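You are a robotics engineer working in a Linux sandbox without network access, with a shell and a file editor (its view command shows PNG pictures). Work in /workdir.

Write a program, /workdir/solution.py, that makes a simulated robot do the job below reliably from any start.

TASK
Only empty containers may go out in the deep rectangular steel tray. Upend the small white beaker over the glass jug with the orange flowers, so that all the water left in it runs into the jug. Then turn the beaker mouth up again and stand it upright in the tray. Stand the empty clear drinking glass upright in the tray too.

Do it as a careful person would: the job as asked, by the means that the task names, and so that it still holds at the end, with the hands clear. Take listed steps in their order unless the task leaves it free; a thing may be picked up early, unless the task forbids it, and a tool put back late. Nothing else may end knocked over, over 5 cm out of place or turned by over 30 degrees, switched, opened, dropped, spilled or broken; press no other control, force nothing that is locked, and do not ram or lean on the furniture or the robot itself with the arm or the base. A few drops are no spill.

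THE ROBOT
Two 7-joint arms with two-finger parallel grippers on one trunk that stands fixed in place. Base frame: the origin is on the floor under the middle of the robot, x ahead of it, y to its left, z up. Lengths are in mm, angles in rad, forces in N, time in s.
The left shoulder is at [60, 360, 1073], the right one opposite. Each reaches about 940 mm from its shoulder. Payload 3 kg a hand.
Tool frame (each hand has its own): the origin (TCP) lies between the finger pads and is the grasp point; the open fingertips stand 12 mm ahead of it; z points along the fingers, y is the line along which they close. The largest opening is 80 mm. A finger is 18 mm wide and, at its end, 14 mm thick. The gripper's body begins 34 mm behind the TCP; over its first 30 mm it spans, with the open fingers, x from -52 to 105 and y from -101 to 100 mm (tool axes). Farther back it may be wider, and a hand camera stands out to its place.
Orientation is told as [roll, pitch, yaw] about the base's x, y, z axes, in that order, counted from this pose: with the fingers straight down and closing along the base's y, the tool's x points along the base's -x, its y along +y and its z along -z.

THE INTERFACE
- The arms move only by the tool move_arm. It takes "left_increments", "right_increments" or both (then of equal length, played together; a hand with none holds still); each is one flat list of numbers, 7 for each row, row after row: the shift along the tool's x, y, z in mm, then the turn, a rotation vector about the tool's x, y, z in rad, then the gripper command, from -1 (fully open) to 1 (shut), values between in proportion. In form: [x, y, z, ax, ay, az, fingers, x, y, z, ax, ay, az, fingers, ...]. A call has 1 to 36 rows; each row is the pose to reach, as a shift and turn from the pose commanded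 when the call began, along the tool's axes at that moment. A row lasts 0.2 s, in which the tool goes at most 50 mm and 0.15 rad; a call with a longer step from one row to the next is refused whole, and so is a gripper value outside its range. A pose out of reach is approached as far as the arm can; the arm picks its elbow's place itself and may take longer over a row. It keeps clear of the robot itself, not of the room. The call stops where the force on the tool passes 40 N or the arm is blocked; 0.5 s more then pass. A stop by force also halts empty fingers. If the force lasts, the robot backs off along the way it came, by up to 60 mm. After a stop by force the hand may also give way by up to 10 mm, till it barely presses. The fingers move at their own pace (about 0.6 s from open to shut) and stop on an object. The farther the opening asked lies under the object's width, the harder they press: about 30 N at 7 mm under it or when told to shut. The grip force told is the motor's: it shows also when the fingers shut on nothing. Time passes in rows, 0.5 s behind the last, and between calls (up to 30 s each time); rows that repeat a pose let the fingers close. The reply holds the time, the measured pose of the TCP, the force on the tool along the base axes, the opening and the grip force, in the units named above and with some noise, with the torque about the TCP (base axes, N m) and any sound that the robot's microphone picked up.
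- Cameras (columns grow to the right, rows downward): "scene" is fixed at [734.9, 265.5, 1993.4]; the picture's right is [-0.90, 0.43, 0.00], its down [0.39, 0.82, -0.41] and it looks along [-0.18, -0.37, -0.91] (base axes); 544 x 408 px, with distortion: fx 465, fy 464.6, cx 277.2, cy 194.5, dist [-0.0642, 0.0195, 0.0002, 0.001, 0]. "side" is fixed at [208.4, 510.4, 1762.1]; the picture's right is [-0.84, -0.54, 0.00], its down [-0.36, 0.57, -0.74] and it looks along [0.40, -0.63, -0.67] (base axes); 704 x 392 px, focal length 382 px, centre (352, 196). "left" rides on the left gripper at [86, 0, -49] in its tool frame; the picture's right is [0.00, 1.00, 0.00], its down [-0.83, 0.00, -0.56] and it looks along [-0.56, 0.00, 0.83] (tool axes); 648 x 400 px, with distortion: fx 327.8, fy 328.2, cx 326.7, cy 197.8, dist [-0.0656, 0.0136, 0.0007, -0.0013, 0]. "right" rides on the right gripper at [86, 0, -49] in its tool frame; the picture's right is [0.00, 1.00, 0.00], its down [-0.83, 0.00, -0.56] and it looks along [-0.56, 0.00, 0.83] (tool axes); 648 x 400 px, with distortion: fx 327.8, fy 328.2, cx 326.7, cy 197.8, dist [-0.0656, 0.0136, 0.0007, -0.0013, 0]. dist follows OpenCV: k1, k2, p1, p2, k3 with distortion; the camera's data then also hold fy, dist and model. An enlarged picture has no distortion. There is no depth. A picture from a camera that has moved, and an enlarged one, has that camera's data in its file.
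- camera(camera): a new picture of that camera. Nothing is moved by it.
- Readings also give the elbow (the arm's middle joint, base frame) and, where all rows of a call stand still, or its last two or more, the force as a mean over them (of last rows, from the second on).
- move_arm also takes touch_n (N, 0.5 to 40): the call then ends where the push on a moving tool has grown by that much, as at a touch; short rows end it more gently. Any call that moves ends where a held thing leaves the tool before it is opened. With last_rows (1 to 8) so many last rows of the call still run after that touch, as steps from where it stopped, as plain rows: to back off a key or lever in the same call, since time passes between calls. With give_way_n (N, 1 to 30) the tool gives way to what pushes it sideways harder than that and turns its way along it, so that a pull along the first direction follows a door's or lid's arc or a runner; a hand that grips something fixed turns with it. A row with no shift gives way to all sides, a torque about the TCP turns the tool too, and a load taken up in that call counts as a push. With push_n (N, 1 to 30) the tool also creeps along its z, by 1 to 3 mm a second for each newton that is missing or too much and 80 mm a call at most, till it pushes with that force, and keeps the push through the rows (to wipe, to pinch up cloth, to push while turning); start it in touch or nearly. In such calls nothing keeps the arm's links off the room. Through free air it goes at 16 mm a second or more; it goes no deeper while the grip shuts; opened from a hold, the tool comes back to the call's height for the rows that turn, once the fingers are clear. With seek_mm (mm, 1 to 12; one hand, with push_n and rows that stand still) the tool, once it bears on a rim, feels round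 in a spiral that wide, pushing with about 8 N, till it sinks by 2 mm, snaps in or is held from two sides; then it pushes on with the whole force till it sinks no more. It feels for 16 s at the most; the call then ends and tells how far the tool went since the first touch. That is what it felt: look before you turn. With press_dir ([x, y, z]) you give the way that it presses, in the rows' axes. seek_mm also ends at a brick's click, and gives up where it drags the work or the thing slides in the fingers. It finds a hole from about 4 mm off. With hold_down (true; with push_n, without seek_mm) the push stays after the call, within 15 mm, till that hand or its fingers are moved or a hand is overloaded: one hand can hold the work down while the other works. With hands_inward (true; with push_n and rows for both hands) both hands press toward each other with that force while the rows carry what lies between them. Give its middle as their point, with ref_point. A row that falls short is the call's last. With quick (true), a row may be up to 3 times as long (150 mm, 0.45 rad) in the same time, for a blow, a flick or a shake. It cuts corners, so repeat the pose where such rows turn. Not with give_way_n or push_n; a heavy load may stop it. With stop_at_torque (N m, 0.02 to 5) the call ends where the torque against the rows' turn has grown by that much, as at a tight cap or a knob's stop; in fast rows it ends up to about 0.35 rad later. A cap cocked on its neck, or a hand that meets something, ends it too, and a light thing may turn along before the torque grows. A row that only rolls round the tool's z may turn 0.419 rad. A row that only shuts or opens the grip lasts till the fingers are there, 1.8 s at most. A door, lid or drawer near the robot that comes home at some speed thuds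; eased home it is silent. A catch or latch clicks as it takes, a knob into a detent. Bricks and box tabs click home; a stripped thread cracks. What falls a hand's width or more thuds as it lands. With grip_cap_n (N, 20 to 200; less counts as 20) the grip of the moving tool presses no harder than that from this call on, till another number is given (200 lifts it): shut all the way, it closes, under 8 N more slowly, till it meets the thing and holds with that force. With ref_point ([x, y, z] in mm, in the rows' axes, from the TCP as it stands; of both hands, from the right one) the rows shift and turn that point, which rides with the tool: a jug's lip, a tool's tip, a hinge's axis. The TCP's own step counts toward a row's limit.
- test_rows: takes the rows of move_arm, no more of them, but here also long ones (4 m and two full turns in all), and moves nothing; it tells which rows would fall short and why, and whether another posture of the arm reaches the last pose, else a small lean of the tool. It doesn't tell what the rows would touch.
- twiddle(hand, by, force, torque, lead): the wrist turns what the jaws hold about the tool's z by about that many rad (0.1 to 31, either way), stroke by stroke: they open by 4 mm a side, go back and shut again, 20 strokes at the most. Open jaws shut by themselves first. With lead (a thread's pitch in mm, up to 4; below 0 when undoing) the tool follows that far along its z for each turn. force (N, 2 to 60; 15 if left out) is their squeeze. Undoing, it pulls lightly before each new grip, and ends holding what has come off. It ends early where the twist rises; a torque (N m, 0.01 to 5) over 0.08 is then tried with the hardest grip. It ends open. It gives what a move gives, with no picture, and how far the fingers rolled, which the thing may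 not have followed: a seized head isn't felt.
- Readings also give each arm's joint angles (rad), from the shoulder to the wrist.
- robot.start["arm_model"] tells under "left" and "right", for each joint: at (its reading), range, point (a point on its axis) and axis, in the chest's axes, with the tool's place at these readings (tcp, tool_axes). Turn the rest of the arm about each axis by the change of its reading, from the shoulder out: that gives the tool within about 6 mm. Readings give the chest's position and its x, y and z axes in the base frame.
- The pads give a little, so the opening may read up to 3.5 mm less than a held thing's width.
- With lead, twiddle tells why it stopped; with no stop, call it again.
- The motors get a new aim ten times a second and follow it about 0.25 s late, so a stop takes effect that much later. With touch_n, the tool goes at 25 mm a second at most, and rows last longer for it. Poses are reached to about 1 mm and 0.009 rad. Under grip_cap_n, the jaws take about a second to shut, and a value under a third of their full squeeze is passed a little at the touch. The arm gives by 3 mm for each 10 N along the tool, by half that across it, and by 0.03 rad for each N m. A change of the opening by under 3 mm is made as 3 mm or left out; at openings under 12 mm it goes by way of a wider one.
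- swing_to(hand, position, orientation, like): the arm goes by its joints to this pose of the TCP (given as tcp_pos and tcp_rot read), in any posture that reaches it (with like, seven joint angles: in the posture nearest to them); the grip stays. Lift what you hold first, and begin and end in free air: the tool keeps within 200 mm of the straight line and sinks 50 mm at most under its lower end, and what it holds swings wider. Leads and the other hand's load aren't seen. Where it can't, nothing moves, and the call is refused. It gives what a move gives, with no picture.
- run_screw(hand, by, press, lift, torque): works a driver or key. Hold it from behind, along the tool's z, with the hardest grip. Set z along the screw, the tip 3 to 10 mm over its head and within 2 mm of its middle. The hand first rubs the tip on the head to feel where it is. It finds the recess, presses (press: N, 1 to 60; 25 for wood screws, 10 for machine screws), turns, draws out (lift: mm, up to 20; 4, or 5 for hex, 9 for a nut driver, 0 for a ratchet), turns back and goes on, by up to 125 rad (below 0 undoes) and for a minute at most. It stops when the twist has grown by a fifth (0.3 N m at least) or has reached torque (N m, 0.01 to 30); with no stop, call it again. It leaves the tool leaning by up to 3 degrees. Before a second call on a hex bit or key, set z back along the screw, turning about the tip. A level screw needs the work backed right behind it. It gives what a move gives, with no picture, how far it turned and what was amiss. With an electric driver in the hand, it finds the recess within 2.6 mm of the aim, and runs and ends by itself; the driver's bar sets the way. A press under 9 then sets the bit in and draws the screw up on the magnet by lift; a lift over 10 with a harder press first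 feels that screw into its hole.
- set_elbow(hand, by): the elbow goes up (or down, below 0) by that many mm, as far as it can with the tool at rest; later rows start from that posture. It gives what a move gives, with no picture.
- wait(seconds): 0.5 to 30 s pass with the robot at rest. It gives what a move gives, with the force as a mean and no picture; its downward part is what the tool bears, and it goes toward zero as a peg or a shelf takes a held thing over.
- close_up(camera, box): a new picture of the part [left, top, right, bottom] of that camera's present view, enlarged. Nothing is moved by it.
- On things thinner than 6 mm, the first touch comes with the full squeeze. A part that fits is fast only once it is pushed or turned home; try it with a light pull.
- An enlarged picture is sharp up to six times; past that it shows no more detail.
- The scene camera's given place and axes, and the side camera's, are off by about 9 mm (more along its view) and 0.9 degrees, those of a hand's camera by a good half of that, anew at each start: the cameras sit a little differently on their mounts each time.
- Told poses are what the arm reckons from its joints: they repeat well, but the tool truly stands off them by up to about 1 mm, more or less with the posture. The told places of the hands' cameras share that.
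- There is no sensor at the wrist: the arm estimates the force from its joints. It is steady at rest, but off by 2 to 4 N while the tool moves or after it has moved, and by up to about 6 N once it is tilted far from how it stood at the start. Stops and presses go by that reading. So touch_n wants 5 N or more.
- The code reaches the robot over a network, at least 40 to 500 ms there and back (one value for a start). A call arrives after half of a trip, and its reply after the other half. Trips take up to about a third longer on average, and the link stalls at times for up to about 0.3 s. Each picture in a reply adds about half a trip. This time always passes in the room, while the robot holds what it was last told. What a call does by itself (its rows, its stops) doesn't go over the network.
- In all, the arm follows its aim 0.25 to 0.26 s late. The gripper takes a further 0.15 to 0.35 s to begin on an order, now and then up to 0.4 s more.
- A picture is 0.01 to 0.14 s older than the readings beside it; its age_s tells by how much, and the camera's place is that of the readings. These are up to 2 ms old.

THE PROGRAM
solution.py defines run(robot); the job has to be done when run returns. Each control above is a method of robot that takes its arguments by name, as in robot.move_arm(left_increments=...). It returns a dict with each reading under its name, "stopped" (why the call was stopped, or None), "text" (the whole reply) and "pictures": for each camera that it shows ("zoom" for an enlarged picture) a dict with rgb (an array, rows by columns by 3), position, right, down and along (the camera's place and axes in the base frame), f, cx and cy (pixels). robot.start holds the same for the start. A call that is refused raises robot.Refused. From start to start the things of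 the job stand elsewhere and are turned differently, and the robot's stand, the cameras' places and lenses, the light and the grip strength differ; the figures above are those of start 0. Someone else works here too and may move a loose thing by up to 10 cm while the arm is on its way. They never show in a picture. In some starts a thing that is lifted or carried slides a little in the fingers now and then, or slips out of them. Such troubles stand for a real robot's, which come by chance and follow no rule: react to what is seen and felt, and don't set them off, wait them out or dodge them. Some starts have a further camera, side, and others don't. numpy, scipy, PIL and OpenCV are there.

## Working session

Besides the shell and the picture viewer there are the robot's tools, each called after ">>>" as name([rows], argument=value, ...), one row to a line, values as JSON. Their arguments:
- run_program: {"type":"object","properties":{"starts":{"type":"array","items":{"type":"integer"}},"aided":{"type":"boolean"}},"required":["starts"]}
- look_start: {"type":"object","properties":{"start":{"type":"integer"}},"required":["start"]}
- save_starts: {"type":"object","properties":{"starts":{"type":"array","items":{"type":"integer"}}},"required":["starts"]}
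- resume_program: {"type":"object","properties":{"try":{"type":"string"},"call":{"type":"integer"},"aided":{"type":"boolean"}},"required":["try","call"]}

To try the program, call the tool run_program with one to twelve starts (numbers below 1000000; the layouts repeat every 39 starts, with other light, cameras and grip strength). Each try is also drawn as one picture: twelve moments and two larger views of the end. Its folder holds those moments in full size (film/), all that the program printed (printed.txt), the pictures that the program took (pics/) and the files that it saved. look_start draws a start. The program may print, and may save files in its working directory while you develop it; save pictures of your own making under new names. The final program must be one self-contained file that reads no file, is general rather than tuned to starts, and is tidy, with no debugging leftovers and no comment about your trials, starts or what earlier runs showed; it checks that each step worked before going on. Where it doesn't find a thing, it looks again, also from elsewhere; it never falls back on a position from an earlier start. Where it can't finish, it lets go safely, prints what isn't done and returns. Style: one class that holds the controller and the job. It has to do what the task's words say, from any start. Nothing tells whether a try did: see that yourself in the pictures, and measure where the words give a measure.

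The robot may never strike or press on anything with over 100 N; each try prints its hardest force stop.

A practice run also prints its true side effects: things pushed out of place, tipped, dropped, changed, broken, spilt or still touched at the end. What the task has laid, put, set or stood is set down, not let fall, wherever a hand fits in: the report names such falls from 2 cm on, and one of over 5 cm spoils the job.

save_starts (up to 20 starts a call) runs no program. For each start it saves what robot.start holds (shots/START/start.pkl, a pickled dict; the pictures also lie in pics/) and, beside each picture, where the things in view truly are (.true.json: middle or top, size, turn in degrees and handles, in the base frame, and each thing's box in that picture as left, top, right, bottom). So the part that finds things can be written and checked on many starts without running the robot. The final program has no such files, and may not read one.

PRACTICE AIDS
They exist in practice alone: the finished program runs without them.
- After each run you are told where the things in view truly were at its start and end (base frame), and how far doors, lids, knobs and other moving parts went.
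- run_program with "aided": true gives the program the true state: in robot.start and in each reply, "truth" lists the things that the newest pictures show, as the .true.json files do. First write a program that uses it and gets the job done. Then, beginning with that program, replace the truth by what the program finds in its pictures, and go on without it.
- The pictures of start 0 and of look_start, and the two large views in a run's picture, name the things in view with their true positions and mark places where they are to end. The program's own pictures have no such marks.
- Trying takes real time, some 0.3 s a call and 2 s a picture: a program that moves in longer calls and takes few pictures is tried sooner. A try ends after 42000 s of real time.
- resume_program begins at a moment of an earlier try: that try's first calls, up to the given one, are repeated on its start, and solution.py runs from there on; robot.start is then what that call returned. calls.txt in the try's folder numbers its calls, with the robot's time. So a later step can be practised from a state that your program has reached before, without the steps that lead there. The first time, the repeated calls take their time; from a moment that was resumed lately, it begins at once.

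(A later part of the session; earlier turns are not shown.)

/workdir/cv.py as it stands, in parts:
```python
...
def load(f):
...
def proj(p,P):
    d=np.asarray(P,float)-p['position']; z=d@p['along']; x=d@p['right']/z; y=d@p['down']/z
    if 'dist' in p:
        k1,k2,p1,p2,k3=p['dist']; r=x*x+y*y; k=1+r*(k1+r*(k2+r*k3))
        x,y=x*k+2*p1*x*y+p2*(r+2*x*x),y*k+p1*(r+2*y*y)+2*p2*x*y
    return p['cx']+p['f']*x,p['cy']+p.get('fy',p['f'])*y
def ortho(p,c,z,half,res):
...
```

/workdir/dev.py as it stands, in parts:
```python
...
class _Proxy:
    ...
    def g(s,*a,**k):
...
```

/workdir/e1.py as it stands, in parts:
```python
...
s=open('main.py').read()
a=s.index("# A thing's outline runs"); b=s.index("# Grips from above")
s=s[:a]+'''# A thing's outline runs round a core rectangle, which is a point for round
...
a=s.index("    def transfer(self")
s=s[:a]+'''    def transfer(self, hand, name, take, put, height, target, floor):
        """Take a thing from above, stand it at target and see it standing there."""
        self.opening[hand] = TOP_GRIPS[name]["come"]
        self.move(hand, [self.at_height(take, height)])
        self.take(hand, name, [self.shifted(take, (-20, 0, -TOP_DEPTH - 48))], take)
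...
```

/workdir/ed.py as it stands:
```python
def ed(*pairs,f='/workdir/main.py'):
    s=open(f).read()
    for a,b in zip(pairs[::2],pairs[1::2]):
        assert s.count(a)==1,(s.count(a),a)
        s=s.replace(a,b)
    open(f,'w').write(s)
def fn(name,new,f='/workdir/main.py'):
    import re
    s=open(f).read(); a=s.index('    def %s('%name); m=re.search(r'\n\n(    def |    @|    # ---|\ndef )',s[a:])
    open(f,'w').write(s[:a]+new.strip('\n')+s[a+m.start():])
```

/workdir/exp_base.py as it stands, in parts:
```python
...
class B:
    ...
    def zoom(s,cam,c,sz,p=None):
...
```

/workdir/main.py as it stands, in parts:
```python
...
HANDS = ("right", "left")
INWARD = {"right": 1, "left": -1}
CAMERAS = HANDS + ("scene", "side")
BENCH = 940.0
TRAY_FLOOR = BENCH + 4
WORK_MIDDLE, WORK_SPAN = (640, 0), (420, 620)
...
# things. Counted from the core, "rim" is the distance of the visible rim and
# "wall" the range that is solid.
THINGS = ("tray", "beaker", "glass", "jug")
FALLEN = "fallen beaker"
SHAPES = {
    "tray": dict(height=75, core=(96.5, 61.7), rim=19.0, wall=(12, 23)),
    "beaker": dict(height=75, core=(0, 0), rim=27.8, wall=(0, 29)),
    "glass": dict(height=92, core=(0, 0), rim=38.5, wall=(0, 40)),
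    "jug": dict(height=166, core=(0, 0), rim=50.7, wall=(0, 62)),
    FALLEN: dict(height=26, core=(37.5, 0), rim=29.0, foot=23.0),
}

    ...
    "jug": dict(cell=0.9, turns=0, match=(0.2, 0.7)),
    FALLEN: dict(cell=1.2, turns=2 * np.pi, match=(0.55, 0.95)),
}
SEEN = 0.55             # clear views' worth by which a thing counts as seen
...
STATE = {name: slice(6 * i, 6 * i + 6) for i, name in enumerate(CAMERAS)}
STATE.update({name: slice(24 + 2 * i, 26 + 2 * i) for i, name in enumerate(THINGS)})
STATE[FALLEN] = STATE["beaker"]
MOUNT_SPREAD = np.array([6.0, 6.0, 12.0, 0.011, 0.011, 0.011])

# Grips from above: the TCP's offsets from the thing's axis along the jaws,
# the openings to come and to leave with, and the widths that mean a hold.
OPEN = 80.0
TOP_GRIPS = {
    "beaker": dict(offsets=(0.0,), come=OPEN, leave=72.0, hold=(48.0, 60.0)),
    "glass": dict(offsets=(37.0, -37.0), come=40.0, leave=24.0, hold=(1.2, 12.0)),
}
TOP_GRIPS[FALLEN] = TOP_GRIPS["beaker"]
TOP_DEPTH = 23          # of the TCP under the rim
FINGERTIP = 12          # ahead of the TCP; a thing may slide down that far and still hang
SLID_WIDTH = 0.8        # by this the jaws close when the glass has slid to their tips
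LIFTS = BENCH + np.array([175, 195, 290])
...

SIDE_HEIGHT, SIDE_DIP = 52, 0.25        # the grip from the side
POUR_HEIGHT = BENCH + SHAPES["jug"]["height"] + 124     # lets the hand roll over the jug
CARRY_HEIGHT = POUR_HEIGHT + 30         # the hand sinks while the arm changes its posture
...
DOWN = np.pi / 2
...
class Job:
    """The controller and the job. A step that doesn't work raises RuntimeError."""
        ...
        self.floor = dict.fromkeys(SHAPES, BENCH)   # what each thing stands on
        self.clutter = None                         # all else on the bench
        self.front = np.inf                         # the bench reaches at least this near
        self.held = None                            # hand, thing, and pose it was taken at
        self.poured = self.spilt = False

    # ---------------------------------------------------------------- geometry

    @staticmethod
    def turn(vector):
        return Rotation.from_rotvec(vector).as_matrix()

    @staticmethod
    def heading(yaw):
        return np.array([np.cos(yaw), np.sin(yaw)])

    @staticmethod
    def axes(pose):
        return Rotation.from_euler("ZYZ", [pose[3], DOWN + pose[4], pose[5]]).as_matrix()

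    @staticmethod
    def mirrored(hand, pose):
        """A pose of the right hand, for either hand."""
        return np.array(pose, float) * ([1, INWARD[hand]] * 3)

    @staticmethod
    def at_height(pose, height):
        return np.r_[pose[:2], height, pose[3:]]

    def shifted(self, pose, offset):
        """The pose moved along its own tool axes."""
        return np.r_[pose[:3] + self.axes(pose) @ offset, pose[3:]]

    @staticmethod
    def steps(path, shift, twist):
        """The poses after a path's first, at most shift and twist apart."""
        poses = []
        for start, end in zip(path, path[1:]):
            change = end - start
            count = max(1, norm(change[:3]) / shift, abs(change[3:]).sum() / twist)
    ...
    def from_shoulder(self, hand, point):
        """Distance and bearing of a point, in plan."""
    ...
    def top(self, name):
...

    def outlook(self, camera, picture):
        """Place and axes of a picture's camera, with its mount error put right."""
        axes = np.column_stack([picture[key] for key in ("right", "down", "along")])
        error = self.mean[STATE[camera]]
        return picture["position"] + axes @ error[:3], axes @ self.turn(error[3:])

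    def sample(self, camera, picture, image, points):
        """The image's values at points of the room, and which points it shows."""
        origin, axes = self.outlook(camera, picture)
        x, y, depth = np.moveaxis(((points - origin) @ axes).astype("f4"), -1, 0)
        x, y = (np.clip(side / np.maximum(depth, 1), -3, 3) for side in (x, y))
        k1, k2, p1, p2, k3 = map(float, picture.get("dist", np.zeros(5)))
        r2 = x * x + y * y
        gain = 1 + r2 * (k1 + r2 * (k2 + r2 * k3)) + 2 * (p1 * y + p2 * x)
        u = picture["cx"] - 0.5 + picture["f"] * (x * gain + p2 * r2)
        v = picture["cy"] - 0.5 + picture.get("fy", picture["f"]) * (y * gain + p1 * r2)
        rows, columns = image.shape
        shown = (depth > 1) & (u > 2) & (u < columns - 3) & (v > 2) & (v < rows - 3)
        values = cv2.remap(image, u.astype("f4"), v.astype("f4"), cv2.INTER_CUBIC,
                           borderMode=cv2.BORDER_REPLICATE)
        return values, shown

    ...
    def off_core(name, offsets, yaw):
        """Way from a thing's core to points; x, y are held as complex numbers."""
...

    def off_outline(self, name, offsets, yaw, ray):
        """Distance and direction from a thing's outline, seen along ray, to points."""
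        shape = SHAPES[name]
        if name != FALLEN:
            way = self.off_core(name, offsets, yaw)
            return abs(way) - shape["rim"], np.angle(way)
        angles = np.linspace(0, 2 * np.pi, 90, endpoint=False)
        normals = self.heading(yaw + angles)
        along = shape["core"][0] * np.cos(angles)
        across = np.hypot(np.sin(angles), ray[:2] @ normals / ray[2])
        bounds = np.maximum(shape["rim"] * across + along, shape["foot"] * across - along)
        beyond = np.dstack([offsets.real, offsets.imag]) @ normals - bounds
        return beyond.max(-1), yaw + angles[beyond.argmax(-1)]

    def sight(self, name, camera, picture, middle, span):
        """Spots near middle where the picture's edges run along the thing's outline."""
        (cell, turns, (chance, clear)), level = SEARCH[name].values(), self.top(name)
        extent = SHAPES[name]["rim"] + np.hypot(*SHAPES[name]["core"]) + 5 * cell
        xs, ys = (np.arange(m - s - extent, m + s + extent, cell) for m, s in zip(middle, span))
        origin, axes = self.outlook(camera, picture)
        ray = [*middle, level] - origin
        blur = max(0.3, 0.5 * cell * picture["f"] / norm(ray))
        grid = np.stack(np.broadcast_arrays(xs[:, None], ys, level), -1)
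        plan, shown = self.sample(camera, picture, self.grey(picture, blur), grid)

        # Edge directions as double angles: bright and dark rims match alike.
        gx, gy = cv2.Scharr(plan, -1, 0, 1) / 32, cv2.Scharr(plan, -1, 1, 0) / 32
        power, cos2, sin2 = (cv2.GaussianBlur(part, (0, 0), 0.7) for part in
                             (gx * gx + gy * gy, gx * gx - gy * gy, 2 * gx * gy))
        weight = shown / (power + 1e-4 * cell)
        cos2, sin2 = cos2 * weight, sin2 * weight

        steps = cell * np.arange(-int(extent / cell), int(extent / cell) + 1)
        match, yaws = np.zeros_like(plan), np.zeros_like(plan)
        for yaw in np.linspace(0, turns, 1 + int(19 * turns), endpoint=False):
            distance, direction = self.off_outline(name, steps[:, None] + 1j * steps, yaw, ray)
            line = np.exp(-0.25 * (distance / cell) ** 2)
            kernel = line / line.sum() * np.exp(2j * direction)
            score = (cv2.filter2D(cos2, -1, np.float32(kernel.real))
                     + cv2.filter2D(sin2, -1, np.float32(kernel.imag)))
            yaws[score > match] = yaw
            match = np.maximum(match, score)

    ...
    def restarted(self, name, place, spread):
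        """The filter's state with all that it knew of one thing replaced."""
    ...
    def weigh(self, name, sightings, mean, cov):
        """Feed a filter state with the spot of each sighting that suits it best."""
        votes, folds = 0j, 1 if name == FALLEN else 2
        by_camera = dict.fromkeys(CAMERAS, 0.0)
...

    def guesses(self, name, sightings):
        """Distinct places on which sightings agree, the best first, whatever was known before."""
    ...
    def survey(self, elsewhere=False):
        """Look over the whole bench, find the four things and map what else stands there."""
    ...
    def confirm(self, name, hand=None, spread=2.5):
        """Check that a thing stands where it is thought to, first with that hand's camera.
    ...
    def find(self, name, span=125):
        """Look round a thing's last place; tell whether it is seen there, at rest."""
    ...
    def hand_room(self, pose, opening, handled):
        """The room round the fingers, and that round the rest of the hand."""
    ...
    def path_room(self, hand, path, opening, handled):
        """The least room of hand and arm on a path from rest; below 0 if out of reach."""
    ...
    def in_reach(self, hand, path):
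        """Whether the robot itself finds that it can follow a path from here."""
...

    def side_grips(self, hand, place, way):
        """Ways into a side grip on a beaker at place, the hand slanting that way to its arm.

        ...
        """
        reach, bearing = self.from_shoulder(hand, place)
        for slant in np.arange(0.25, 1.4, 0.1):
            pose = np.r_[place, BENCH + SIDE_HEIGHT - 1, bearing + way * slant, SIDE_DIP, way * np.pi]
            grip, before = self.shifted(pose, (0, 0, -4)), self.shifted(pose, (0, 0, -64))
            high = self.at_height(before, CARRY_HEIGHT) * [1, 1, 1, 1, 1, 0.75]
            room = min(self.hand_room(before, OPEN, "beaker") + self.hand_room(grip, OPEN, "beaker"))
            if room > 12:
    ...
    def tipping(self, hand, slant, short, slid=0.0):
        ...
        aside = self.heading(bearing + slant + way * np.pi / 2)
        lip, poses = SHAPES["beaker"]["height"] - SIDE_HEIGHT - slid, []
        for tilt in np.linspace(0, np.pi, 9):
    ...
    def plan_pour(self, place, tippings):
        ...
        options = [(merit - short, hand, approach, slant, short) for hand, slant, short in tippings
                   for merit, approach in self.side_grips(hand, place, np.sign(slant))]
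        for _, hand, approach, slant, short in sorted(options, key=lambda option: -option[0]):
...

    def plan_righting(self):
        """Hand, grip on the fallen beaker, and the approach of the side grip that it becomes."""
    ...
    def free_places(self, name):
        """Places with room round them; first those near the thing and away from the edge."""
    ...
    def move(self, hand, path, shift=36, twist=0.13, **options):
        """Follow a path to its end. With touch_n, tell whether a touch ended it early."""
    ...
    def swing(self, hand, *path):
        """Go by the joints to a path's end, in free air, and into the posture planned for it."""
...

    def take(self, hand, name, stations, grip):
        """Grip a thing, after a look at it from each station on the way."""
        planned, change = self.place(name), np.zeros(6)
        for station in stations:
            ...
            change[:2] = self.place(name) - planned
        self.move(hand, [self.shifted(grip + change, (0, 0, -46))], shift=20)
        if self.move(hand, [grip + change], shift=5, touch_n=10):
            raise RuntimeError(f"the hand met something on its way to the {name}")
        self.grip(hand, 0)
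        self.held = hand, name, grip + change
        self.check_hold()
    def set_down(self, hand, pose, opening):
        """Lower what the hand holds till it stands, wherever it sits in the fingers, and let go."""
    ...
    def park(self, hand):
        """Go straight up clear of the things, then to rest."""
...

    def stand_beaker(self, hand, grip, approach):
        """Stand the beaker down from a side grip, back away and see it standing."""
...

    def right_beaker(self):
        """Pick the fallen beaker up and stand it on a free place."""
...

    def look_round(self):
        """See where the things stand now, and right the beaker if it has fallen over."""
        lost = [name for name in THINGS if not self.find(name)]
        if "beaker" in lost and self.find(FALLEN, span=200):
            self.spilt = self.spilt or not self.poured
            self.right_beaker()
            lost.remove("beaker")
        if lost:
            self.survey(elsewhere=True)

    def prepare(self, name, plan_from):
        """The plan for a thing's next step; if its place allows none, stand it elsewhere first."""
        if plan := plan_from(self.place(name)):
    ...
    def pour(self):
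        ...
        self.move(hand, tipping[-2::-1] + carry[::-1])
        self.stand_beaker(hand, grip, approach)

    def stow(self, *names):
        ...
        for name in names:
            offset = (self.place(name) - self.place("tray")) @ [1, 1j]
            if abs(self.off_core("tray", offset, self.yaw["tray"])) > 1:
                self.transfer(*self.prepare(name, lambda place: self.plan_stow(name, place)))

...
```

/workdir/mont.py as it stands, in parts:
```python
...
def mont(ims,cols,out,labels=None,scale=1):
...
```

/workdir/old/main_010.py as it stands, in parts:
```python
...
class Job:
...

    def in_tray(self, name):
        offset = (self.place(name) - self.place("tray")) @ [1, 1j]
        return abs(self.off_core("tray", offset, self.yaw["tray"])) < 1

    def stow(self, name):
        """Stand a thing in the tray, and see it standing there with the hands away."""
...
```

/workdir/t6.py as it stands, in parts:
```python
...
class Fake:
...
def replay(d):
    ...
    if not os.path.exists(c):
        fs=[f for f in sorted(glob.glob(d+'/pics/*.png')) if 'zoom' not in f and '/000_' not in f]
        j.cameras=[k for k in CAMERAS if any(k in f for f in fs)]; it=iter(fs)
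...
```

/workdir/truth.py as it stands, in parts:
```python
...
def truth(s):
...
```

View /workdir/v/a.png

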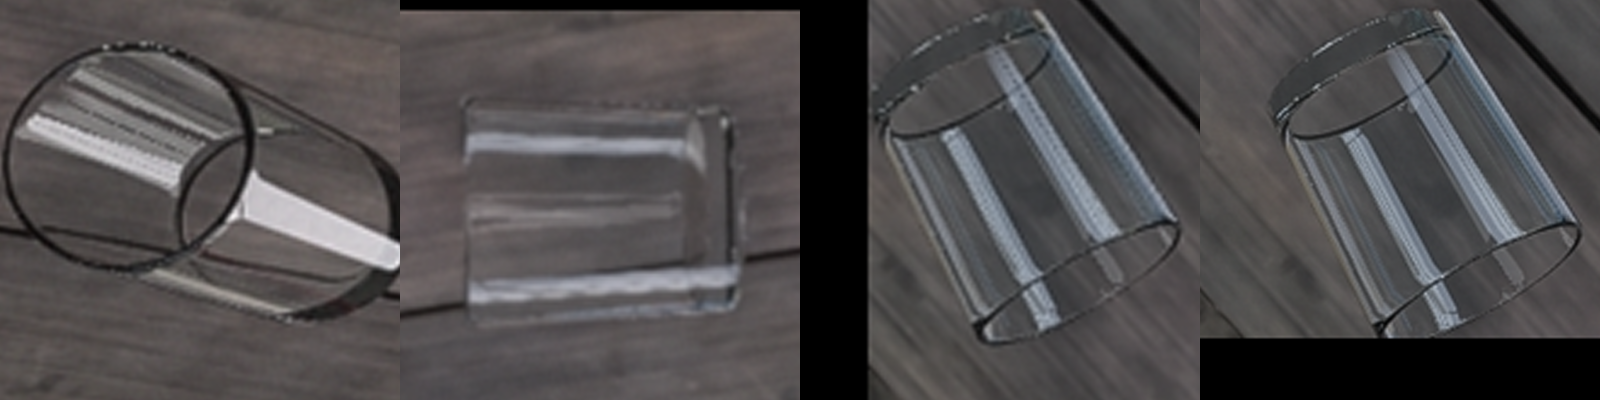

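```bash
cd /workdir && cp main.py main_v19.py && python - <<'E'
from ed import *
ed(
'''# "wall" the range that is solid.
''','''# "wall" the range that is solid. A fallen thing is placed by the middle of its
# axis and turned by its mouth; each of its rings has a place on the axis and a
# radius, and the first "clear" ones show all round.
''',
'''FALLEN = "fallen beaker"
''','''FALLEN = {"beaker": "fallen beaker", "glass": "fallen glass"}
''',
'''    FALLEN: dict(height=26, core=(37.5, 0), rim=29.0, foot=23.0),
''','''    "fallen beaker": dict(height=26, core=(37.5, 0), rim=29.0, clear=0,
                          rings=((37.5, 29), (-37.5, 23))),
    "fallen glass": dict(height=38, core=(46, 0), rim=39.0, clear=2,
                         rings=((46, 38.5), (-36, 33), (-45, 36))),
''',
'''    FALLEN: dict(cell=1.2, turns=2 * np.pi, match=(0.55, 0.95)),
''','''    "fallen beaker": dict(cell=1.2, turns=2 * np.pi, match=(0.55, 0.95)),
    "fallen glass": dict(cell=1.0, turns=2 * np.pi, match=(0.0, 1.0)),
''',
'''STATE[FALLEN] = STATE["beaker"]
''','''STATE.update({fallen: STATE[name] for name, fallen in FALLEN.items()})
''',
'''        extent = SHAPES[name]["rim"] + np.hypot(*SHAPES[name]["core"]) + 5 * cell
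''','''        extent = SHAPES[name]["rim"] + np.hypot(*SHAPES[name]["core"]) + 5 * cell
''',
'''            distance, direction = self.off_outline(name, steps[:, None] + 1j * steps, yaw, ray)
            line = np.exp(-0.25 * (distance / cell) ** 2)
            kernel = line / line.sum() * np.exp(2j * direction)
''','''            dots, ways = np.hstack([self.dotted(loop, cell) for loop in self.outline(name, yaw, ray)])
            rows, columns = (np.exp(-0.25 * ((steps[:, None] - side) / cell) ** 2)
                             for side in (dots.real, dots.imag))
            kernel = rows * -ways ** 2 @ columns.T / (4 * np.pi * len(dots))
''')
fn('off_outline','''
    @staticmethod
    def outline(name, yaw, ray):
        """The loops that a thing at the end of ray shows, cast on the level plane through it."""
        shape, circle = SHAPES[name], np.exp(1j * np.radians(np.arange(2, 360, 4)))
        if name in THINGS:
            corners = np.sign([circle.real, circle.imag]).T * shape["core"] @ [1, 1j]
            return [(corners + shape["rim"] * circle) * np.exp(1j * yaw)]
        away, rings = ray[:2] @ [1, 1j], []
        for along, radius in shape["rings"]:
            plan = away + (along + 1j * radius * circle.real) * np.exp(1j * yaw)
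            rise = radius * circle.imag + along * shape["taper"] / 2
            rings.append(plan / (1 + rise / ray[2]) - away)
        points = np.hstack(rings)
        return [points[(points[:, None] / circle).real.argmax(0)], *rings[:shape["clear"]]]

    @staticmethod
    def dotted(loop, step):
        """Points a step apart along a loop, and its direction at each."""
        closed = np.r_[loop, loop[0]]
        run = np.r_[0, abs(np.diff(closed)).cumsum()]
        dots = np.interp(np.arange(0, run[-1], step), run, closed)
        return dots, np.exp(1j * np.angle(np.gradient(dots)))
''')
ed('rim=29.0, clear=0,','rim=29.0, taper=0.14, clear=0,','rim=39.0, clear=2,','rim=39.0, taper=0.08, clear=2,')
E
cat > t11.py <<'E'
exec(open('t6.py').read())
import main_v19 as old, time
j=Job(Fake(23)); o=old.Job(Fake(23)); d='runs/010_start23/pics/'
sh=lambda s:[(round(float(a),2),*b[:2].round().tolist(),int(np.degrees(y))) for a,b,y in s['spots'][:3]]
p=load(d+'000_scene.png')
for n in THINGS:
    for k in (o,j): t0=time.time(); print(n,sh(k.sight(n,'scene',p,WORK_MIDDLE,WORK_SPAN)),'%.1f'%(time.time()-t0))
for c,i in zip(CAMERAS,(141,142,143,144)):
    for k in (o,j): t0=time.time(); print(c,sh(k.sight('fallen beaker',c,load(d+'%d_zoom.png'%i),(566,-98),(200,200))),'%.1f'%(time.time()-t0))
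d='runs/019_start77/pics/'
for c,i in (('right','140_zoom'),('left','141_zoom'),('scene','142_zoom'),('right','161_right'),('left','171_left'),('scene','176_scene')):
    print(c,sh(j.sight('fallen glass',c,load(d+i+'.png'),(598,411),(200,200))),sh(j.sight('fallen glass',c,load(d+i+'.png'),(574,299),(60,60))))
E
python t11.py
```

```text
Traceback (most recent call last):
  File "/workdir/t11.py", line 1, in <module>
    exec(open('t6.py').read())
    ~~~~^^^^^^^^^^^^^^^^^^^^^^
  File "<string>", line 2, in <module>
  File "<string>", line 73, in <module>
TypeError: unhashable type: 'dict'
```

```bash
cd /workdir && python - <<'E'
from ed import *
ed(
'''# the openings to come and to leave with, and the widths that mean a hold.
''','''# the openings to come and to leave with, and the widths that mean a hold.
''',
'''}
TOP_GRIPS[FALLEN] = TOP_GRIPS["beaker"]
''','''    "fallen beaker": dict(come=OPEN, hold=(48.0, 60.0)),
    "fallen glass": dict(come=OPEN, hold=(68.0, 79.0)),
}
''',
'''SIDE_HEIGHT, SIDE_DIP = 52, 0.25        # the grip from the side
''','''# Grips from the side: their height, how far the thing's axis lies ahead of the
# TCP, and how far the jaws slide up from the narrow foot of a fallen thing.
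SIDE_GRIPS = {"beaker": dict(height=51, ahead=4, slide=0),
              "glass": dict(height=68, ahead=10, slide=65)}
SIDE_DIP = 0.25
''',
'1 if name == FALLEN else 2','2 if name in THINGS else 1',
'''    def side_grips(self, hand, place, way):
        """Ways into a side grip on a beaker at place,''','''    def side_grips(self, hand, name, place, way):
        """Ways into a side grip on a thing at place,''',
'''        reach, bearing = self.from_shoulder(hand, place)
        for slant in np.arange(0.25, 1.4, 0.1):
            pose = np.r_[place, BENCH + SIDE_HEIGHT - 1, bearing + way * slant, SIDE_DIP, way * np.pi]
            grip, before = self.shifted(pose, (0, 0, -4)), self.shifted(pose, (0, 0, -64))
''','''        reach, bearing = self.from_shoulder(hand, place)
        height, ahead, _ = SIDE_GRIPS[name].values()
        for slant in np.arange(0.25, 1.4, 0.1):
            pose = np.r_[place, BENCH + height, bearing + way * slant, SIDE_DIP, way * np.pi]
            grip, before = (self.shifted(pose, (0, 0, -ahead - back)) for back in (0, 60))
''',
'self.hand_room(before, OPEN, "beaker") + self.hand_room(grip, OPEN, "beaker"))','self.hand_room(before, OPEN, name) + self.hand_room(grip, OPEN, name))',
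'- SIDE_HEIGHT - slid, []','- SIDE_GRIPS["beaker"]["height"] - slid, []',
'self.side_grips(hand, place, np.sign(slant))','self.side_grips(hand, "beaker", place, np.sign(slant))',
'''    def take(self, hand, name, stations, grip):
        """Grip a thing, after a look at it from each station on the way."""
''','''    def take(self, hand, name, stations, *way_in):
        """Look at a thing from each station, then feel the way in and grip it."""
''',
'''        self.move(hand, [self.shifted(grip + change, (0, 0, -46))], shift=20)
        if self.move(hand, [grip + change], shift=5, touch_n=10):
''','''        self.move(hand, [self.shifted(way_in[0] + change, (0, 0, -46))], shift=20)
        if self.move(hand, way_in + change, shift=5, touch_n=10):
''',
'self.held = hand, name, grip + change','self.held = hand, name, self.pose[hand]',
'self.stand_beaker(hand, grip, approach)','self.stand(hand, "beaker", grip, approach)',
'''            offset = (self.place(name) - self.place("tray")) @ [1, 1j]
            if abs(self.off_core("tray", offset, self.yaw["tray"])) > 1:
''','''            if not self.in_tray(name):
''',
'''    def outlook(self''','''    def in_tray(self, name):
        offset = (self.place(name) - self.place("tray")) @ [1, 1j]
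        return abs(self.off_core("tray", offset, self.yaw["tray"])) < 1

    def outlook(self''')
fn('plan_righting','''
    def plan_righting(self, name):
        """Hand, way into a grip on a fallen thing, and approach of the side grip that it becomes."""
        fallen, (height, ahead, slide) = FALLEN[name], SIDE_GRIPS[name].values()
        mouth, options = self.yaw[fallen], []
        point = self.place(name) + (height - SHAPES[name]["height"] / 2) * self.heading(mouth)
        for hand, yaw, lean, spin in product(HANDS, (mouth - np.pi, mouth + np.pi), (0.18, 0.0),
                                             np.linspace(-0.28, 0.28, 5)):
            aside = np.arctan2(spin, lean)
            pose = np.r_[point, self.top(fallen) + 1, yaw + aside, DOWN + np.hypot(spin, lean), aside]
            path = [self.shifted(pose, (-x, 0, -ahead - z))
                    for x, z in ((slide, 150), (slide, 110), (slide, 0), (0, 0))]
            reach, bearing = self.from_shoulder(hand, point)
            merit = min(15, *self.hand_room(path[-1], OPEN, name)) + 30 * lean - 10 * abs(spin)
            options.append((merit - abs(yaw - bearing) - 0.01 * reach, hand, path))
        for _, hand, path in sorted(options, key=lambda option: -option[0]):
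            if self.path_room(hand, path, OPEN, name) > 1 and self.in_reach(hand, path):
                for place, way in product(self.free_places(name), (INWARD[hand], -INWARD[hand])):
                    for _, approach in sorted(self.side_grips(hand, name, place, way),
                                              key=lambda option: -option[0])[:2]:
                        if self.path_room(hand, approach, OPEN, name) > 8:
                            return hand, path, approach
        raise RuntimeError(f"no hand can pick up the {fallen}")
''')
fn('stand_beaker','''
    def stand(self, hand, name, grip, approach):
        """Stand a thing down from a side grip, back away and see it standing."""
        self.set_down(hand, grip, OPEN)
        self.floor[name] = BENCH
        place = self.shifted(grip, (0, 0, SIDE_GRIPS[name]["ahead"]))[:2]
        self.mean, self.cov = self.restarted(name, place, 5)
        before = self.shifted(self.pose[hand], (0, 0, -60))
        self.move(hand, [before, self.at_height(before, approach[1][2])], shift=20)
        self.confirm(name, hand)
        self.move(hand, approach[:1])
        self.park(hand)
''')
fn('right_beaker','''
    def right(self, name):
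        """Pick a fallen thing up and stand it on a free place."""
        self.floor[FALLEN[name]] = TRAY_FLOOR if self.in_tray(name) else BENCH
        hand, path, approach = self.plan_righting(name)
        self.move(hand, path[:1])
        self.take(hand, FALLEN[name], path[1:2], *path[2:])
        self.move(hand, [self.at_height(self.pose[hand], LIFTS[0])], shift=20)
        self.park(hand)
        self.swing(hand, approach[0])
        self.held = hand, FALLEN[name], approach[-1]
        self.move(hand, [approach[1], self.at_height(approach[-1], approach[1][2])], shift=25)
        self.stand(hand, name, approach[-1], approach)
''')
fn('look_round','''
    def look_round(self):
        """See where the things stand now, and right what has fallen over."""
        lost = [name for name in THINGS if not self.find(name)]
        fallen = [name for name in lost if name in FALLEN and self.find(FALLEN[name], span=200)]
        if "beaker" in fallen and not self.poured:
            self.spilt = True
        for name in fallen:
            self.right(name)
        if lost != fallen:
            self.survey(elsewhere=True)
''')
E
python t11.py
```

```text
tray [(1.0, 514.0, 92.0, 92), (0.58, 542.0, 94.0, 92), (0.5, 870.0, 224.0, 6)] 2.4
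tray [(1.0, 514.0, 92.0, 92), (0.58, 542.0, 94.0, 92), (0.5, 870.0, 224.0, 6)] 2.3
beaker [(0.95, 687.0, -26.0, 0)] 0.4
beaker [(0.95, 687.0, -26.0, 0)] 0.3
glass [(0.8, 809.0, 17.0, 0), (0.67, 620.0, 305.0, 0), (0.6, 799.0, 13.0, 0)] 0.3
glass [(0.8, 810.0, 17.0, 0), (0.67, 620.0, 305.0, 0), (0.59, 799.0, 13.0, 0)] 0.3
jug [(1.0, 798.0, 16.0, 0), (0.95, 812.0, 20.0, 0), (0.72, 952.0, -123.0, 0)] 0.2
jug [(1.0, 798.0, 16.0, 0), (0.95, 812.0, 20.0, 0), (0.72, 952.0, -123.0, 0)] 0.2
right [(0.79, 495.0, -111.0, 188), (0.28, 602.0, 73.0, 266), (0.06, 512.0, 46.0, 9)] 2.1
right [(0.93, 494.0, -113.0, 188), (0.25, 601.0, 72.0, 266), (0.01, 511.0, 48.0, 182)] 1.6
left [(0.53, 496.0, -113.0, 194), (0.25, 601.0, 45.0, 273), (0.11, 599.0, 76.0, 273)] 2.1
left [(0.7, 496.0, -113.0, 188), (0.28, 599.0, 46.0, 270), (0.15, 509.0, -23.0, 176)] 1.8
scene [(0.89, 496.0, -120.0, 192), (0.14, 482.0, -59.0, 273)] 2.2
scene [(0.88, 497.0, -120.0, 192), (0.13, 482.0, -57.0, 273)] 1.7
side [(0.86, 515.0, -121.0, 188), (0.36, 449.0, 59.0, 273)] 2.2
side [(0.9, 518.0, -122.0, 192), (0.36, 451.0, 53.0, 275)] 1.7
right [(0.62, 571.0, 304.0, 257), (0.44, 533.0, 260.0, 24), (0.42, 558.0, 226.0, 260)] [(0.73, 569.0, 300.0, 254), (0.41, 532.0, 255.0, 24), (0.38, 566.0, 271.0, 152)]
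left [(0.33, 795.0, 350.0, 273), (0.26, 603.0, 284.0, 168), (0.25, 589.0, 389.0, 266)] [(0.44, 581.0, 297.0, 257), (0.37, 562.0, 301.0, 257), (0.26, 578.0, 287.0, 78)]
scene [(0.53, 595.0, 304.0, 353), (0.52, 586.0, 301.0, 257), (0.51, 598.0, 285.0, 351)] [(0.52, 596.0, 304.0, 356), (0.51, 585.0, 301.0, 257), (0.49, 608.0, 282.0, 168)]
right [(0.47, 738.0, 212.0, 356), (0.38, 690.0, 219.0, 3), (0.38, 681.0, 219.0, 180)] [(0.47, 577.0, 306.0, 257), (0.29, 592.0, 239.0, 338), (0.28, 590.0, 274.0, 336)]
left [(0.37, 513.0, 216.0, 173), (0.35, 542.0, 283.0, 180), (0.33, 551.0, 283.0, 176)] [(0.33, 545.0, 284.0, 176), (0.3, 552.0, 271.0, 173), (0.29, 544.0, 266.0, 180)]
scene [(0.44, 691.0, 381.0, 182), (0.43, 593.0, 561.0, 0), (0.42, 690.0, 394.0, 173)] [(0.43, 598.0, 291.0, 0), (0.42, 609.0, 279.0, 164), (0.42, 598.0, 307.0, 0)]
```

```bash
cd /workdir && cat > t12.py <<'E'
exec(open('t6.py').read())
from cv import ortho
from mont import mont
j=Job(Fake(38)); d='runs/019_start77/pics/'; N='fallen glass'; ims=[]
V=[(c,load(d+i+'.png'),m) for c,i,m in (('right','140_zoom',(569,300)),('left','141_zoom',(581,297)),('scene','142_zoom',(585,301)),('right','161_right',(577,306)))]
def sc(): return [j.sight(N,c,p,m,(7,7))['spots'][0] for c,p,m in V]
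x=np.array([46,38.5,-36,33,-45,36,38.]); best=0
def put(x): SHAPES[N]['rings']=x[:6].reshape(3,2); SHAPES[N]['height']=x[6]
if len(sys.argv)>1:
  for it in range(3):
    for i in (3,2,5,4,1):
        for dlt in (-2,2,-1,1) if it==0 else (-1,1):
            y=x.copy(); y[i]+=dlt; put(y); s=sum(a[0] for a in sc())
            if s>best: best,x=s,y
    print(x,best)
  put(x)
for (c,p,m),(w,P,yaw) in zip(V,sc()):
    print(w,P,np.degrees(yaw)); im=ortho(p,P,978,90,.5)
    for L in j.outline(N,yaw,P-p['position']):
        for z in j.dotted(L,4)[0]: cv2.circle(im,(int(180-2*z.imag),int(180-2*z.real)),1,(255,0,0),-1)
    ims.append(im)
mont(ims,4,'v/a.png',['']*4)
E
time python t12.py 1
```

```text
Traceback (most recent call last):
  File "/workdir/t12.py", line 13, in <module>
    y=x.copy(); y[i]+=dlt; put(y); s=sum(a[0] for a in sc())
                                                       ~~^^
  File "/workdir/t12.py", line 6, in sc
    def sc(): return [j.sight(N,c,p,m,(7,7))['spots'][0] for c,p,m in V]
                      ~~~~~~~~~~~~~~~~~~~~~~~~~~~~~~~^^^
IndexError: list index out of range

real	1m20.305s
user	2m36.182s
sys	0m3.049s
```

View /workdir/v/a.png

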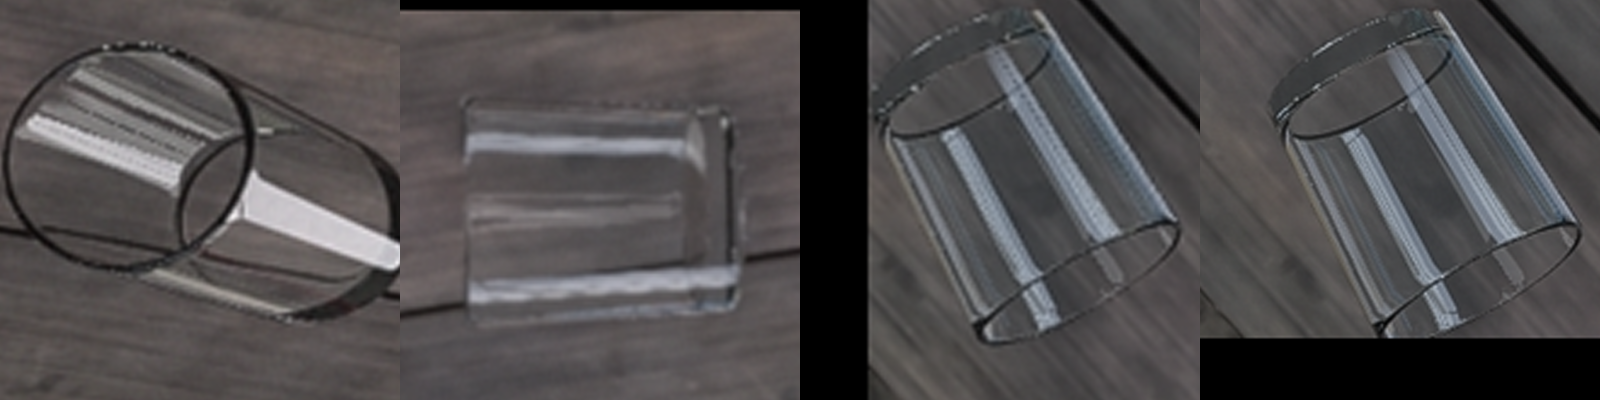

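```bash
cd /workdir && sed -i "s/\[j.sight(N,c,p,m,(7,7))\['spots'\]\[0\]/[(j.sight(N,c,p,m,(7,7))['spots']+[(0,np.r_[m,978],0)])[0]/" t12.py && time python t12.py 1
```

```text
[ 46.   39.5 -36.   33.  -46.   35.   38. ] 2.2390922009944916
[ 46.   40.5 -36.   33.  -46.   34.   38. ] 2.2535320520401
[ 46.   40.5 -36.   33.  -46.   34.   38. ] 2.2535320520401
0.7569498419761658 [569. 301. 978.] 257.99997
0.4196050763130188 [581. 297. 978.] 257.99997
0.555222749710083 [585. 301. 978.] 257.99997
0.5217543840408325 [578. 306. 978.] 257.99997
real	3m59.316s
user	7m45.928s
sys	0m9.060s
```

View /workdir/v/a.png

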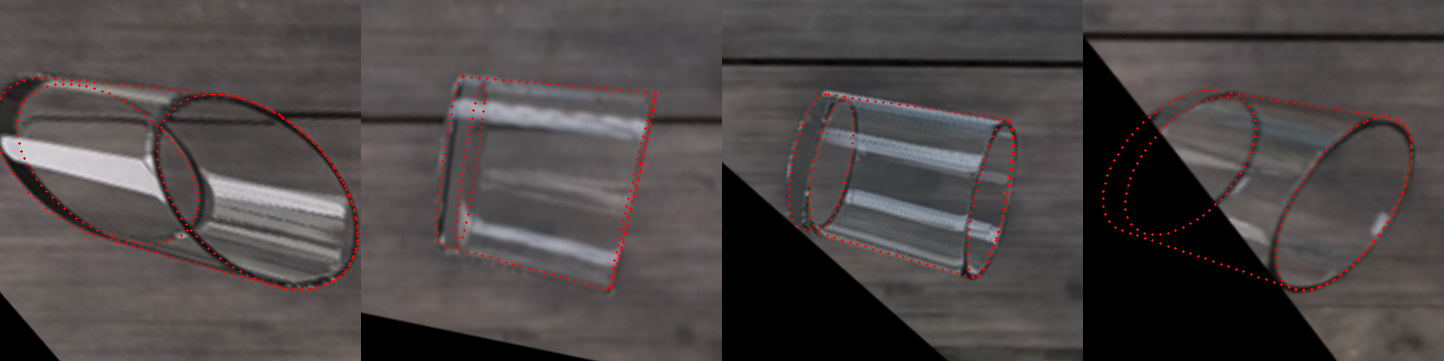

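```bash
cd /workdir && python - <<'E'
from ed import *
ed('rings=((46, 38.5), (-36, 33), (-45, 36))','rings=((46, 39.5), (-36, 33), (-46, 35))','rim=39.0, taper=0.08','rim=39.5, taper=0.1',
'''            kernel = rows * -ways ** 2 @ columns.T / (4 * np.pi * len(dots))
''','''            grain = np.mean(ways ** 2)      # taken off, so that parallel lines match nothing
            kernel = rows * (grain - ways ** 2) @ columns.T / (4 * np.pi * len(dots) * np.var(ways ** 2))
''',
'''        extent = SHAPES[name]["rim"] + np.hypot(*SHAPES[name]["core"]) + 5 * cell
        xs, ys = (np.arange(m - s - extent, m + s + extent, cell) for m, s in zip(middle, span))
        origin, axes = self.outlook(camera, picture)
        ray = [*middle, level] - origin
''','''        origin, axes = self.outlook(camera, picture)
        ray = [*middle, level] - origin
        extent = 5 * cell + max(abs(self.outline(name, yaw, ray)[0]).max() for yaw in range(6))
        xs, ys = (np.arange(m - s - extent, m + s + extent, cell) for m, s in zip(middle, span))
''')
E
cat >> t11.py <<'E'
print('negatives: standing glass')
for r in ('44','48','49','53'):
    f=sorted(glob.glob(f'runs/019_start{r}/pics/*zoom.png')); j=Job(Fake(int(r))); g=truth(int(r))['glass']
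    for x in f:
        p=load(x); from cv import proj; u,v=proj(p,np.r_[g,1032]); h,w=p['rgb'].shape[:2]
        if abs(u-w/2)<.08*w and abs(v-h/2)<.2*h and p['position'][2]>1400 and w/2/p['f']*((np.r_[g,1032]-p['position'])@p['along'])>140: print(r,int(p['position'][2]),sh(j.sight('fallen glass','scene',p,g,(200,200))))
E
python t11.py
```

```text
tray [(1.0, 514.0, 92.0, 92), (0.58, 542.0, 94.0, 92), (0.5, 870.0, 224.0, 6)] 2.5
tray [(1.0, 514.0, 92.0, 92), (0.45, 934.0, 34.0, 96), (0.44, 842.0, 220.0, 6)] 2.3
beaker [(0.95, 687.0, -26.0, 0)] 0.4
beaker [(0.95, 687.0, -26.0, 0)] 0.3
glass [(0.8, 809.0, 17.0, 0), (0.67, 620.0, 305.0, 0), (0.6, 799.0, 13.0, 0)] 0.3
glass [(0.8, 810.0, 17.0, 0), (0.67, 620.0, 305.0, 0), (0.59, 799.0, 13.0, 0)] 0.3
jug [(1.0, 798.0, 16.0, 0), (0.95, 812.0, 20.0, 0), (0.72, 952.0, -123.0, 0)] 0.2
jug [(1.0, 798.0, 16.0, 0), (0.95, 812.0, 20.0, 0), (0.72, 952.0, -123.0, 0)] 0.2
right [(0.79, 495.0, -111.0, 188), (0.28, 602.0, 73.0, 266), (0.06, 512.0, 46.0, 9)] 2.2
right [(0.98, 494.0, -112.0, 192), (0.2, 508.0, 47.0, 6), (0.13, 601.0, 72.0, 266)] 1.7
left [(0.53, 496.0, -113.0, 194), (0.25, 601.0, 45.0, 273), (0.11, 599.0, 76.0, 273)] 2.0
left [(0.73, 496.0, -112.0, 188), (0.06, 509.0, -23.0, 173)] 2.0
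scene [(0.89, 496.0, -120.0, 192), (0.14, 482.0, -59.0, 273)] 2.0
scene [(0.87, 498.0, -121.0, 188), (0.25, 482.0, -58.0, 273), (0.09, 509.0, -57.0, 86)] 2.9
side [(0.86, 515.0, -121.0, 188), (0.36, 449.0, 59.0, 273)] 1.9
side [(0.88, 518.0, -122.0, 192), (0.18, 451.0, 52.0, 275)] 1.6
right [(0.52, 572.0, 306.0, 257), (0.4, 567.0, 295.0, 257), (0.31, 582.0, 383.0, 84)] [(0.72, 570.0, 301.0, 257), (0.43, 566.0, 286.0, 84), (0.25, 524.0, 242.0, 356)]
left [(0.33, 568.0, 287.0, 90), (0.32, 560.0, 287.0, 92), (0.32, 582.0, 301.0, 257)] [(0.52, 581.0, 297.0, 257), (0.43, 562.0, 301.0, 257), (0.42, 570.0, 299.0, 257)]
scene [(0.55, 586.0, 301.0, 257), (0.4, 576.0, 305.0, 351), (0.37, 598.0, 301.0, 164)] [(0.59, 585.0, 300.0, 257), (0.37, 604.0, 297.0, 266), (0.35, 591.0, 284.0, 161)]
right [(0.38, 738.0, 212.0, 356), (0.36, 681.0, 219.0, 180), (0.35, 577.0, 312.0, 257)] [(0.48, 577.0, 306.0, 257), (0.2, 590.0, 274.0, 336), (0.2, 613.0, 240.0, 266)]
left [(0.25, 572.0, 284.0, 164), (0.25, 555.0, 288.0, 164), (0.25, 401.0, 214.0, 48)] [(0.25, 557.0, 287.0, 351), (0.25, 572.0, 284.0, 164), (0.23, 540.0, 292.0, 347)]
scene [(0.34, 585.0, 300.0, 257), (0.27, 691.0, 381.0, 182), (0.27, 607.0, 299.0, 266)] [(0.36, 584.0, 300.0, 260), (0.28, 606.0, 299.0, 266), (0.26, 558.0, 306.0, 254)]
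negatives: standing glass
44 1478 [(0.47, 578.0, 277.0, 60), (0.37, 587.0, 288.0, 234), (0.31, 695.0, 319.0, 266)]
44 1478 [(0.53, 586.0, 272.0, 351), (0.46, 733.0, 322.0, 86), (0.46, 724.0, 327.0, 281)]
44 1478 [(0.52, 586.0, 272.0, 351), (0.47, 732.0, 322.0, 90), (0.45, 731.0, 331.0, 270)]
44 2060 [(0.4, 599.0, 299.0, 122), (0.37, 587.0, 312.0, 290), (0.35, 603.0, 323.0, 351)]
48 1478 [(0.5, 521.0, 263.0, 62), (0.42, 529.0, 276.0, 236), (0.31, 569.0, 363.0, 249)]
48 1479 [(0.39, 522.0, 248.0, 351), (0.37, 525.0, 257.0, 332), (0.35, 542.0, 249.0, 152)]
48 2092 [(0.41, 534.0, 272.0, 3), (0.36, 504.0, 271.0, 351), (0.35, 494.0, 269.0, 6)]
48 1479 [(0.4, 522.0, 248.0, 351), (0.37, 525.0, 257.0, 332), (0.34, 542.0, 249.0, 152)]
48 2092 [(0.4, 533.0, 271.0, 0), (0.35, 505.0, 271.0, 353), (0.34, 494.0, 269.0, 6)]
49 1478 [(0.54, 557.0, 126.0, 54), (0.44, 614.0, 205.0, 234), (0.42, 565.0, 137.0, 230)]
49 1479 [(0.53, 557.0, 126.0, 54), (0.42, 618.0, 203.0, 230), (0.42, 541.0, -56.0, 266)]
49 1479 [(0.52, 566.0, 116.0, 329), (0.37, 732.0, -8.0, 96), (0.35, 734.0, 18.0, 92)]
49 2037 [(0.45, 717.0, 18.0, 180), (0.44, 728.0, 125.0, 0), (0.39, 740.0, 125.0, 173)]
49 1478 [(0.51, 557.0, 126.0, 54), (0.42, 618.0, 203.0, 230), (0.42, 565.0, 138.0, 230)]
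49 1479 [(0.52, 566.0, 116.0, 329), (0.42, 732.0, -9.0, 96), (0.34, 733.0, 19.0, 92)]
49 2037 [(0.45, 717.0, 19.0, 180), (0.44, 727.0, 125.0, 0), (0.38, 740.0, 125.0, 173)]
53 1478 [(0.52, 343.0, 91.0, 74), (0.36, 364.0, 161.0, 249), (0.33, 332.0, 123.0, 197)]
53 1479 [(0.41, 344.0, 51.0, 312), (0.36, 350.0, 43.0, 137), (0.36, 347.0, 25.0, 180)]
53 1479 [(0.47, 543.0, -104.0, 356), (0.44, 511.0, -103.0, 356), (0.44, 472.0, -103.0, 180)]
53 1479 [(0.43, 512.0, -103.0, 0), (0.43, 469.0, -102.0, 180), (0.4, 471.0, 30.0, 170)]
53 2029 [(0.38, 332.0, 85.0, 345), (0.36, 348.0, 78.0, 161), (0.35, 338.0, 96.0, 18)]
53 1479 [(0.43, 523.0, -104.0, 356), (0.43, 472.0, -103.0, 180), (0.43, 538.0, -104.0, 356)]
53 1479 [(0.43, 511.0, -104.0, 356), (0.43, 472.0, -103.0, 180), (0.41, 523.0, -105.0, 356)]
53 2029 [(0.37, 332.0, 85.0, 345), (0.36, 348.0, 78.0, 161), (0.34, 338.0, 96.0, 18)]
53 1479 [(0.45, 472.0, -103.0, 180), (0.4, 457.0, -102.0, 180), (0.39, 345.0, 52.0, 312)]
53 2029 [(0.37, 332.0, 85.0, 345), (0.36, 348.0, 78.0, 161), (0.35, 338.0, 96.0, 18)]
```

```bash
cd /workdir && python - <<'E'
from ed import *
ed('''            dots, ways = np.hstack([self.dotted(loop, cell) for loop in self.outline(name, yaw, ray)])
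            rows, columns = (np.exp(-0.25 * ((steps[:, None] - side) / cell) ** 2)
                             for side in (dots.real, dots.imag))
            grain = np.mean(ways ** 2)      # taken off, so that parallel lines match nothing
            kernel = rows * (grain - ways ** 2) @ columns.T / (4 * np.pi * len(dots) * np.var(ways ** 2))
''','''            kernel = self.template(np.divide(self.outline(name, yaw, ray), cell), int(extent / cell))
''',
'''        steps = cell * np.arange(-int(extent / cell), int(extent / cell) + 1)
''','','match=(0.0, 1.0)','match=(0.2, 0.6)')
fn('dotted','''
    def template(loops, half):
        """The filter that gives 1 where edges follow the loops, and 0 on parallel lines."""
        dots, ways = [], []
        for loop in np.c_[loops, loops[:, 0]]:
            run = np.r_[0, abs(np.diff(loop)).cumsum()]
            dots.append(np.interp(np.arange(run[-1]), run, loop))
            ways.append(np.exp(2j * np.angle(np.gradient(dots[-1]))))
        dots, ways = np.hstack(dots), np.hstack(ways)
        share = 1 / np.exp(-0.25 * abs(dots[:, None] - dots) ** 2).sum(1)   # overlaps count once
        across = share * (np.average(ways, weights=share) - ways)
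        rows, columns = (np.exp(-0.25 * (np.c_[-half:half + 1] - side) ** 2)
                         for side in (dots.real, dots.imag))
        return rows * across @ columns.T / (4 * np.pi * abs(np.vdot(ways, across)))
''')
E
cat > t13.py <<'E'
exec(open('t6.py').read())
import time
sh=lambda s:[(round(float(a),2),*b[:2].astype(int).tolist(),int(np.degrees(y))) for a,b,y in s['spots'][:3]]
N='fallen glass'
def views(d,lo):
    fs=[f for f in sorted(glob.glob(d+'/pics/*.png')) if 'zoom' not in f and int(f.split('/')[-1][:3])>lo][:11]
    return [(f.split('_')[-1][:-4],load(f)) for f in fs]
def test(j,V,mid,show=False):
    t0=time.time(); wide=[j.sight(N,*v,mid,(220,220)) for v in V]; R=j.guesses(N,wide)
    for r in R[:3]:
        near=[j.sight(N,*v,r['place'],(30,30)) for v in V]; g=j.weigh(N,near,r['mean'],r['cov'])
        print('  wide %.2f'%r['support'],r['place'],int(np.degrees(r['yaw'])),'near %.2f cams %.2f'%(g['support'],g['cameras']),g['place'],int(np.degrees(g['yaw'])))
        if show and r is R[0]:
            for s in near: print('      ',s['camera'],sh(s))
    print(time.time()-t0)
d='runs/019_start77'; j=replay(d)
V=views(d,150)+[(c,load(d+'/pics/%d_zoom.png'%i)) for c,i in zip(CAMERAS,(140,141,142))]
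test(j,V,(598,411),True); test(j,V[:11],(700,-50))
E
python t13.py; python t11.py 2>&1 | head -16
```

```text
  wide 1.79 [809.04 352.57] -91 near 0.27 cams 0.29 [809.56 352.12] 46
       right [(0.23, 826, 340, 15), (0.2, 824, 379, 347), (0.19, 825, 367, 12)]
       right [(0.29, 829, 377, 21), (0.24, 820, 347, 36), (0.21, 819, 332, 48)]
       right [(0.2, 838, 343, 12), (0.16, 823, 372, 86), (0.15, 815, 369, 264)]
       right [(0.27, 812, 370, 264), (0.25, 822, 369, 90), (0.19, 820, 342, 9)]
       right [(0.61, 825, 338, 185), (0.58, 833, 339, 6), (0.28, 830, 379, 347)]
       left [(0.3, 812, 382, 275), (0.29, 826, 376, 90), (0.29, 817, 376, 284)]
       left [(0.35, 819, 361, 279), (0.28, 825, 378, 84), (0.26, 816, 372, 281)]
       left [(0.47, 794, 357, 279), (0.42, 823, 361, 279), (0.4, 792, 367, 275)]
       left []
       left [(0.21, 832, 335, 9), (0.17, 838, 375, 0), (0.08, 780, 335, 128)]
       scene [(0.53, 834, 358, 270), (0.53, 831, 375, 185), (0.36, 824, 339, 9)]
       right [(0.2, 781, 370, 264), (0.16, 795, 355, 54), (0.14, 817, 378, 224)]
       left [(0.43, 794, 360, 275), (0.36, 824, 361, 273), (0.35, 793, 370, 273)]
       scene []
  wide 1.77 [573.98 300.28] -101 near 7.06 cams 3.00 [574.3  299.04] -101
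  wide 1.65 [798.78 210.74] -85 near 0.40 cams 0.63 [799.24 212.22] 102
224.89094233512878
  wide 1.90 [682.4  -34.48] 178 near 1.73 cams 2.49 [682.67 -34.84] -178
  wide 1.58 [777.65  53.79] -90 near 0.22 cams 0.37 [778.7   54.47] 76
  wide 1.46 [733.1   76.05] -178 near 0.11 cams 0.91 [732.92  77.79] -156
156.89445042610168
Still running in the background as job /tmp/bash_jobs.1000/4a0bbc63b4e1 (pid 5808).
```

```bash
cd /workdir && kill -- -$(cat /tmp/bash_jobs.1000/4a0bbc63b4e1/pid) 2>/dev/null; nproc; cat > t14.py <<'E'
exec(open('t6.py').read())
import cProfile,pstats
j=Job(Fake(38)); p=load('runs/019_start77/pics/142_zoom.png'); q=load('runs/019_start77/pics/140_zoom.png')
cProfile.run("j.sight('fallen glass','scene',p,(574,299),(75,75));j.sight('fallen glass','right',q,(574,299),(75,75))",'/tmp/prof'); pstats.Stats('/tmp/prof').sort_stats('tottime').print_stats(4)
E
python t14.py | tail -9 | cut -c1-120
```

```text
2
   List reduced from 133 to 4 due to restriction <4>

   ncalls  tottime  percall  cumtime  percall filename:lineno(function)
      480    3.003    0.006    3.003    0.006 {filter2D}
      240    2.460    0.010    3.611    0.015 <string>:242(template)
      720    0.570    0.001    0.591    0.001 <string>:253(<genexpr>)
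     1214    0.306    0.000    0.306    0.000 {built-in method builtins.abs}
```

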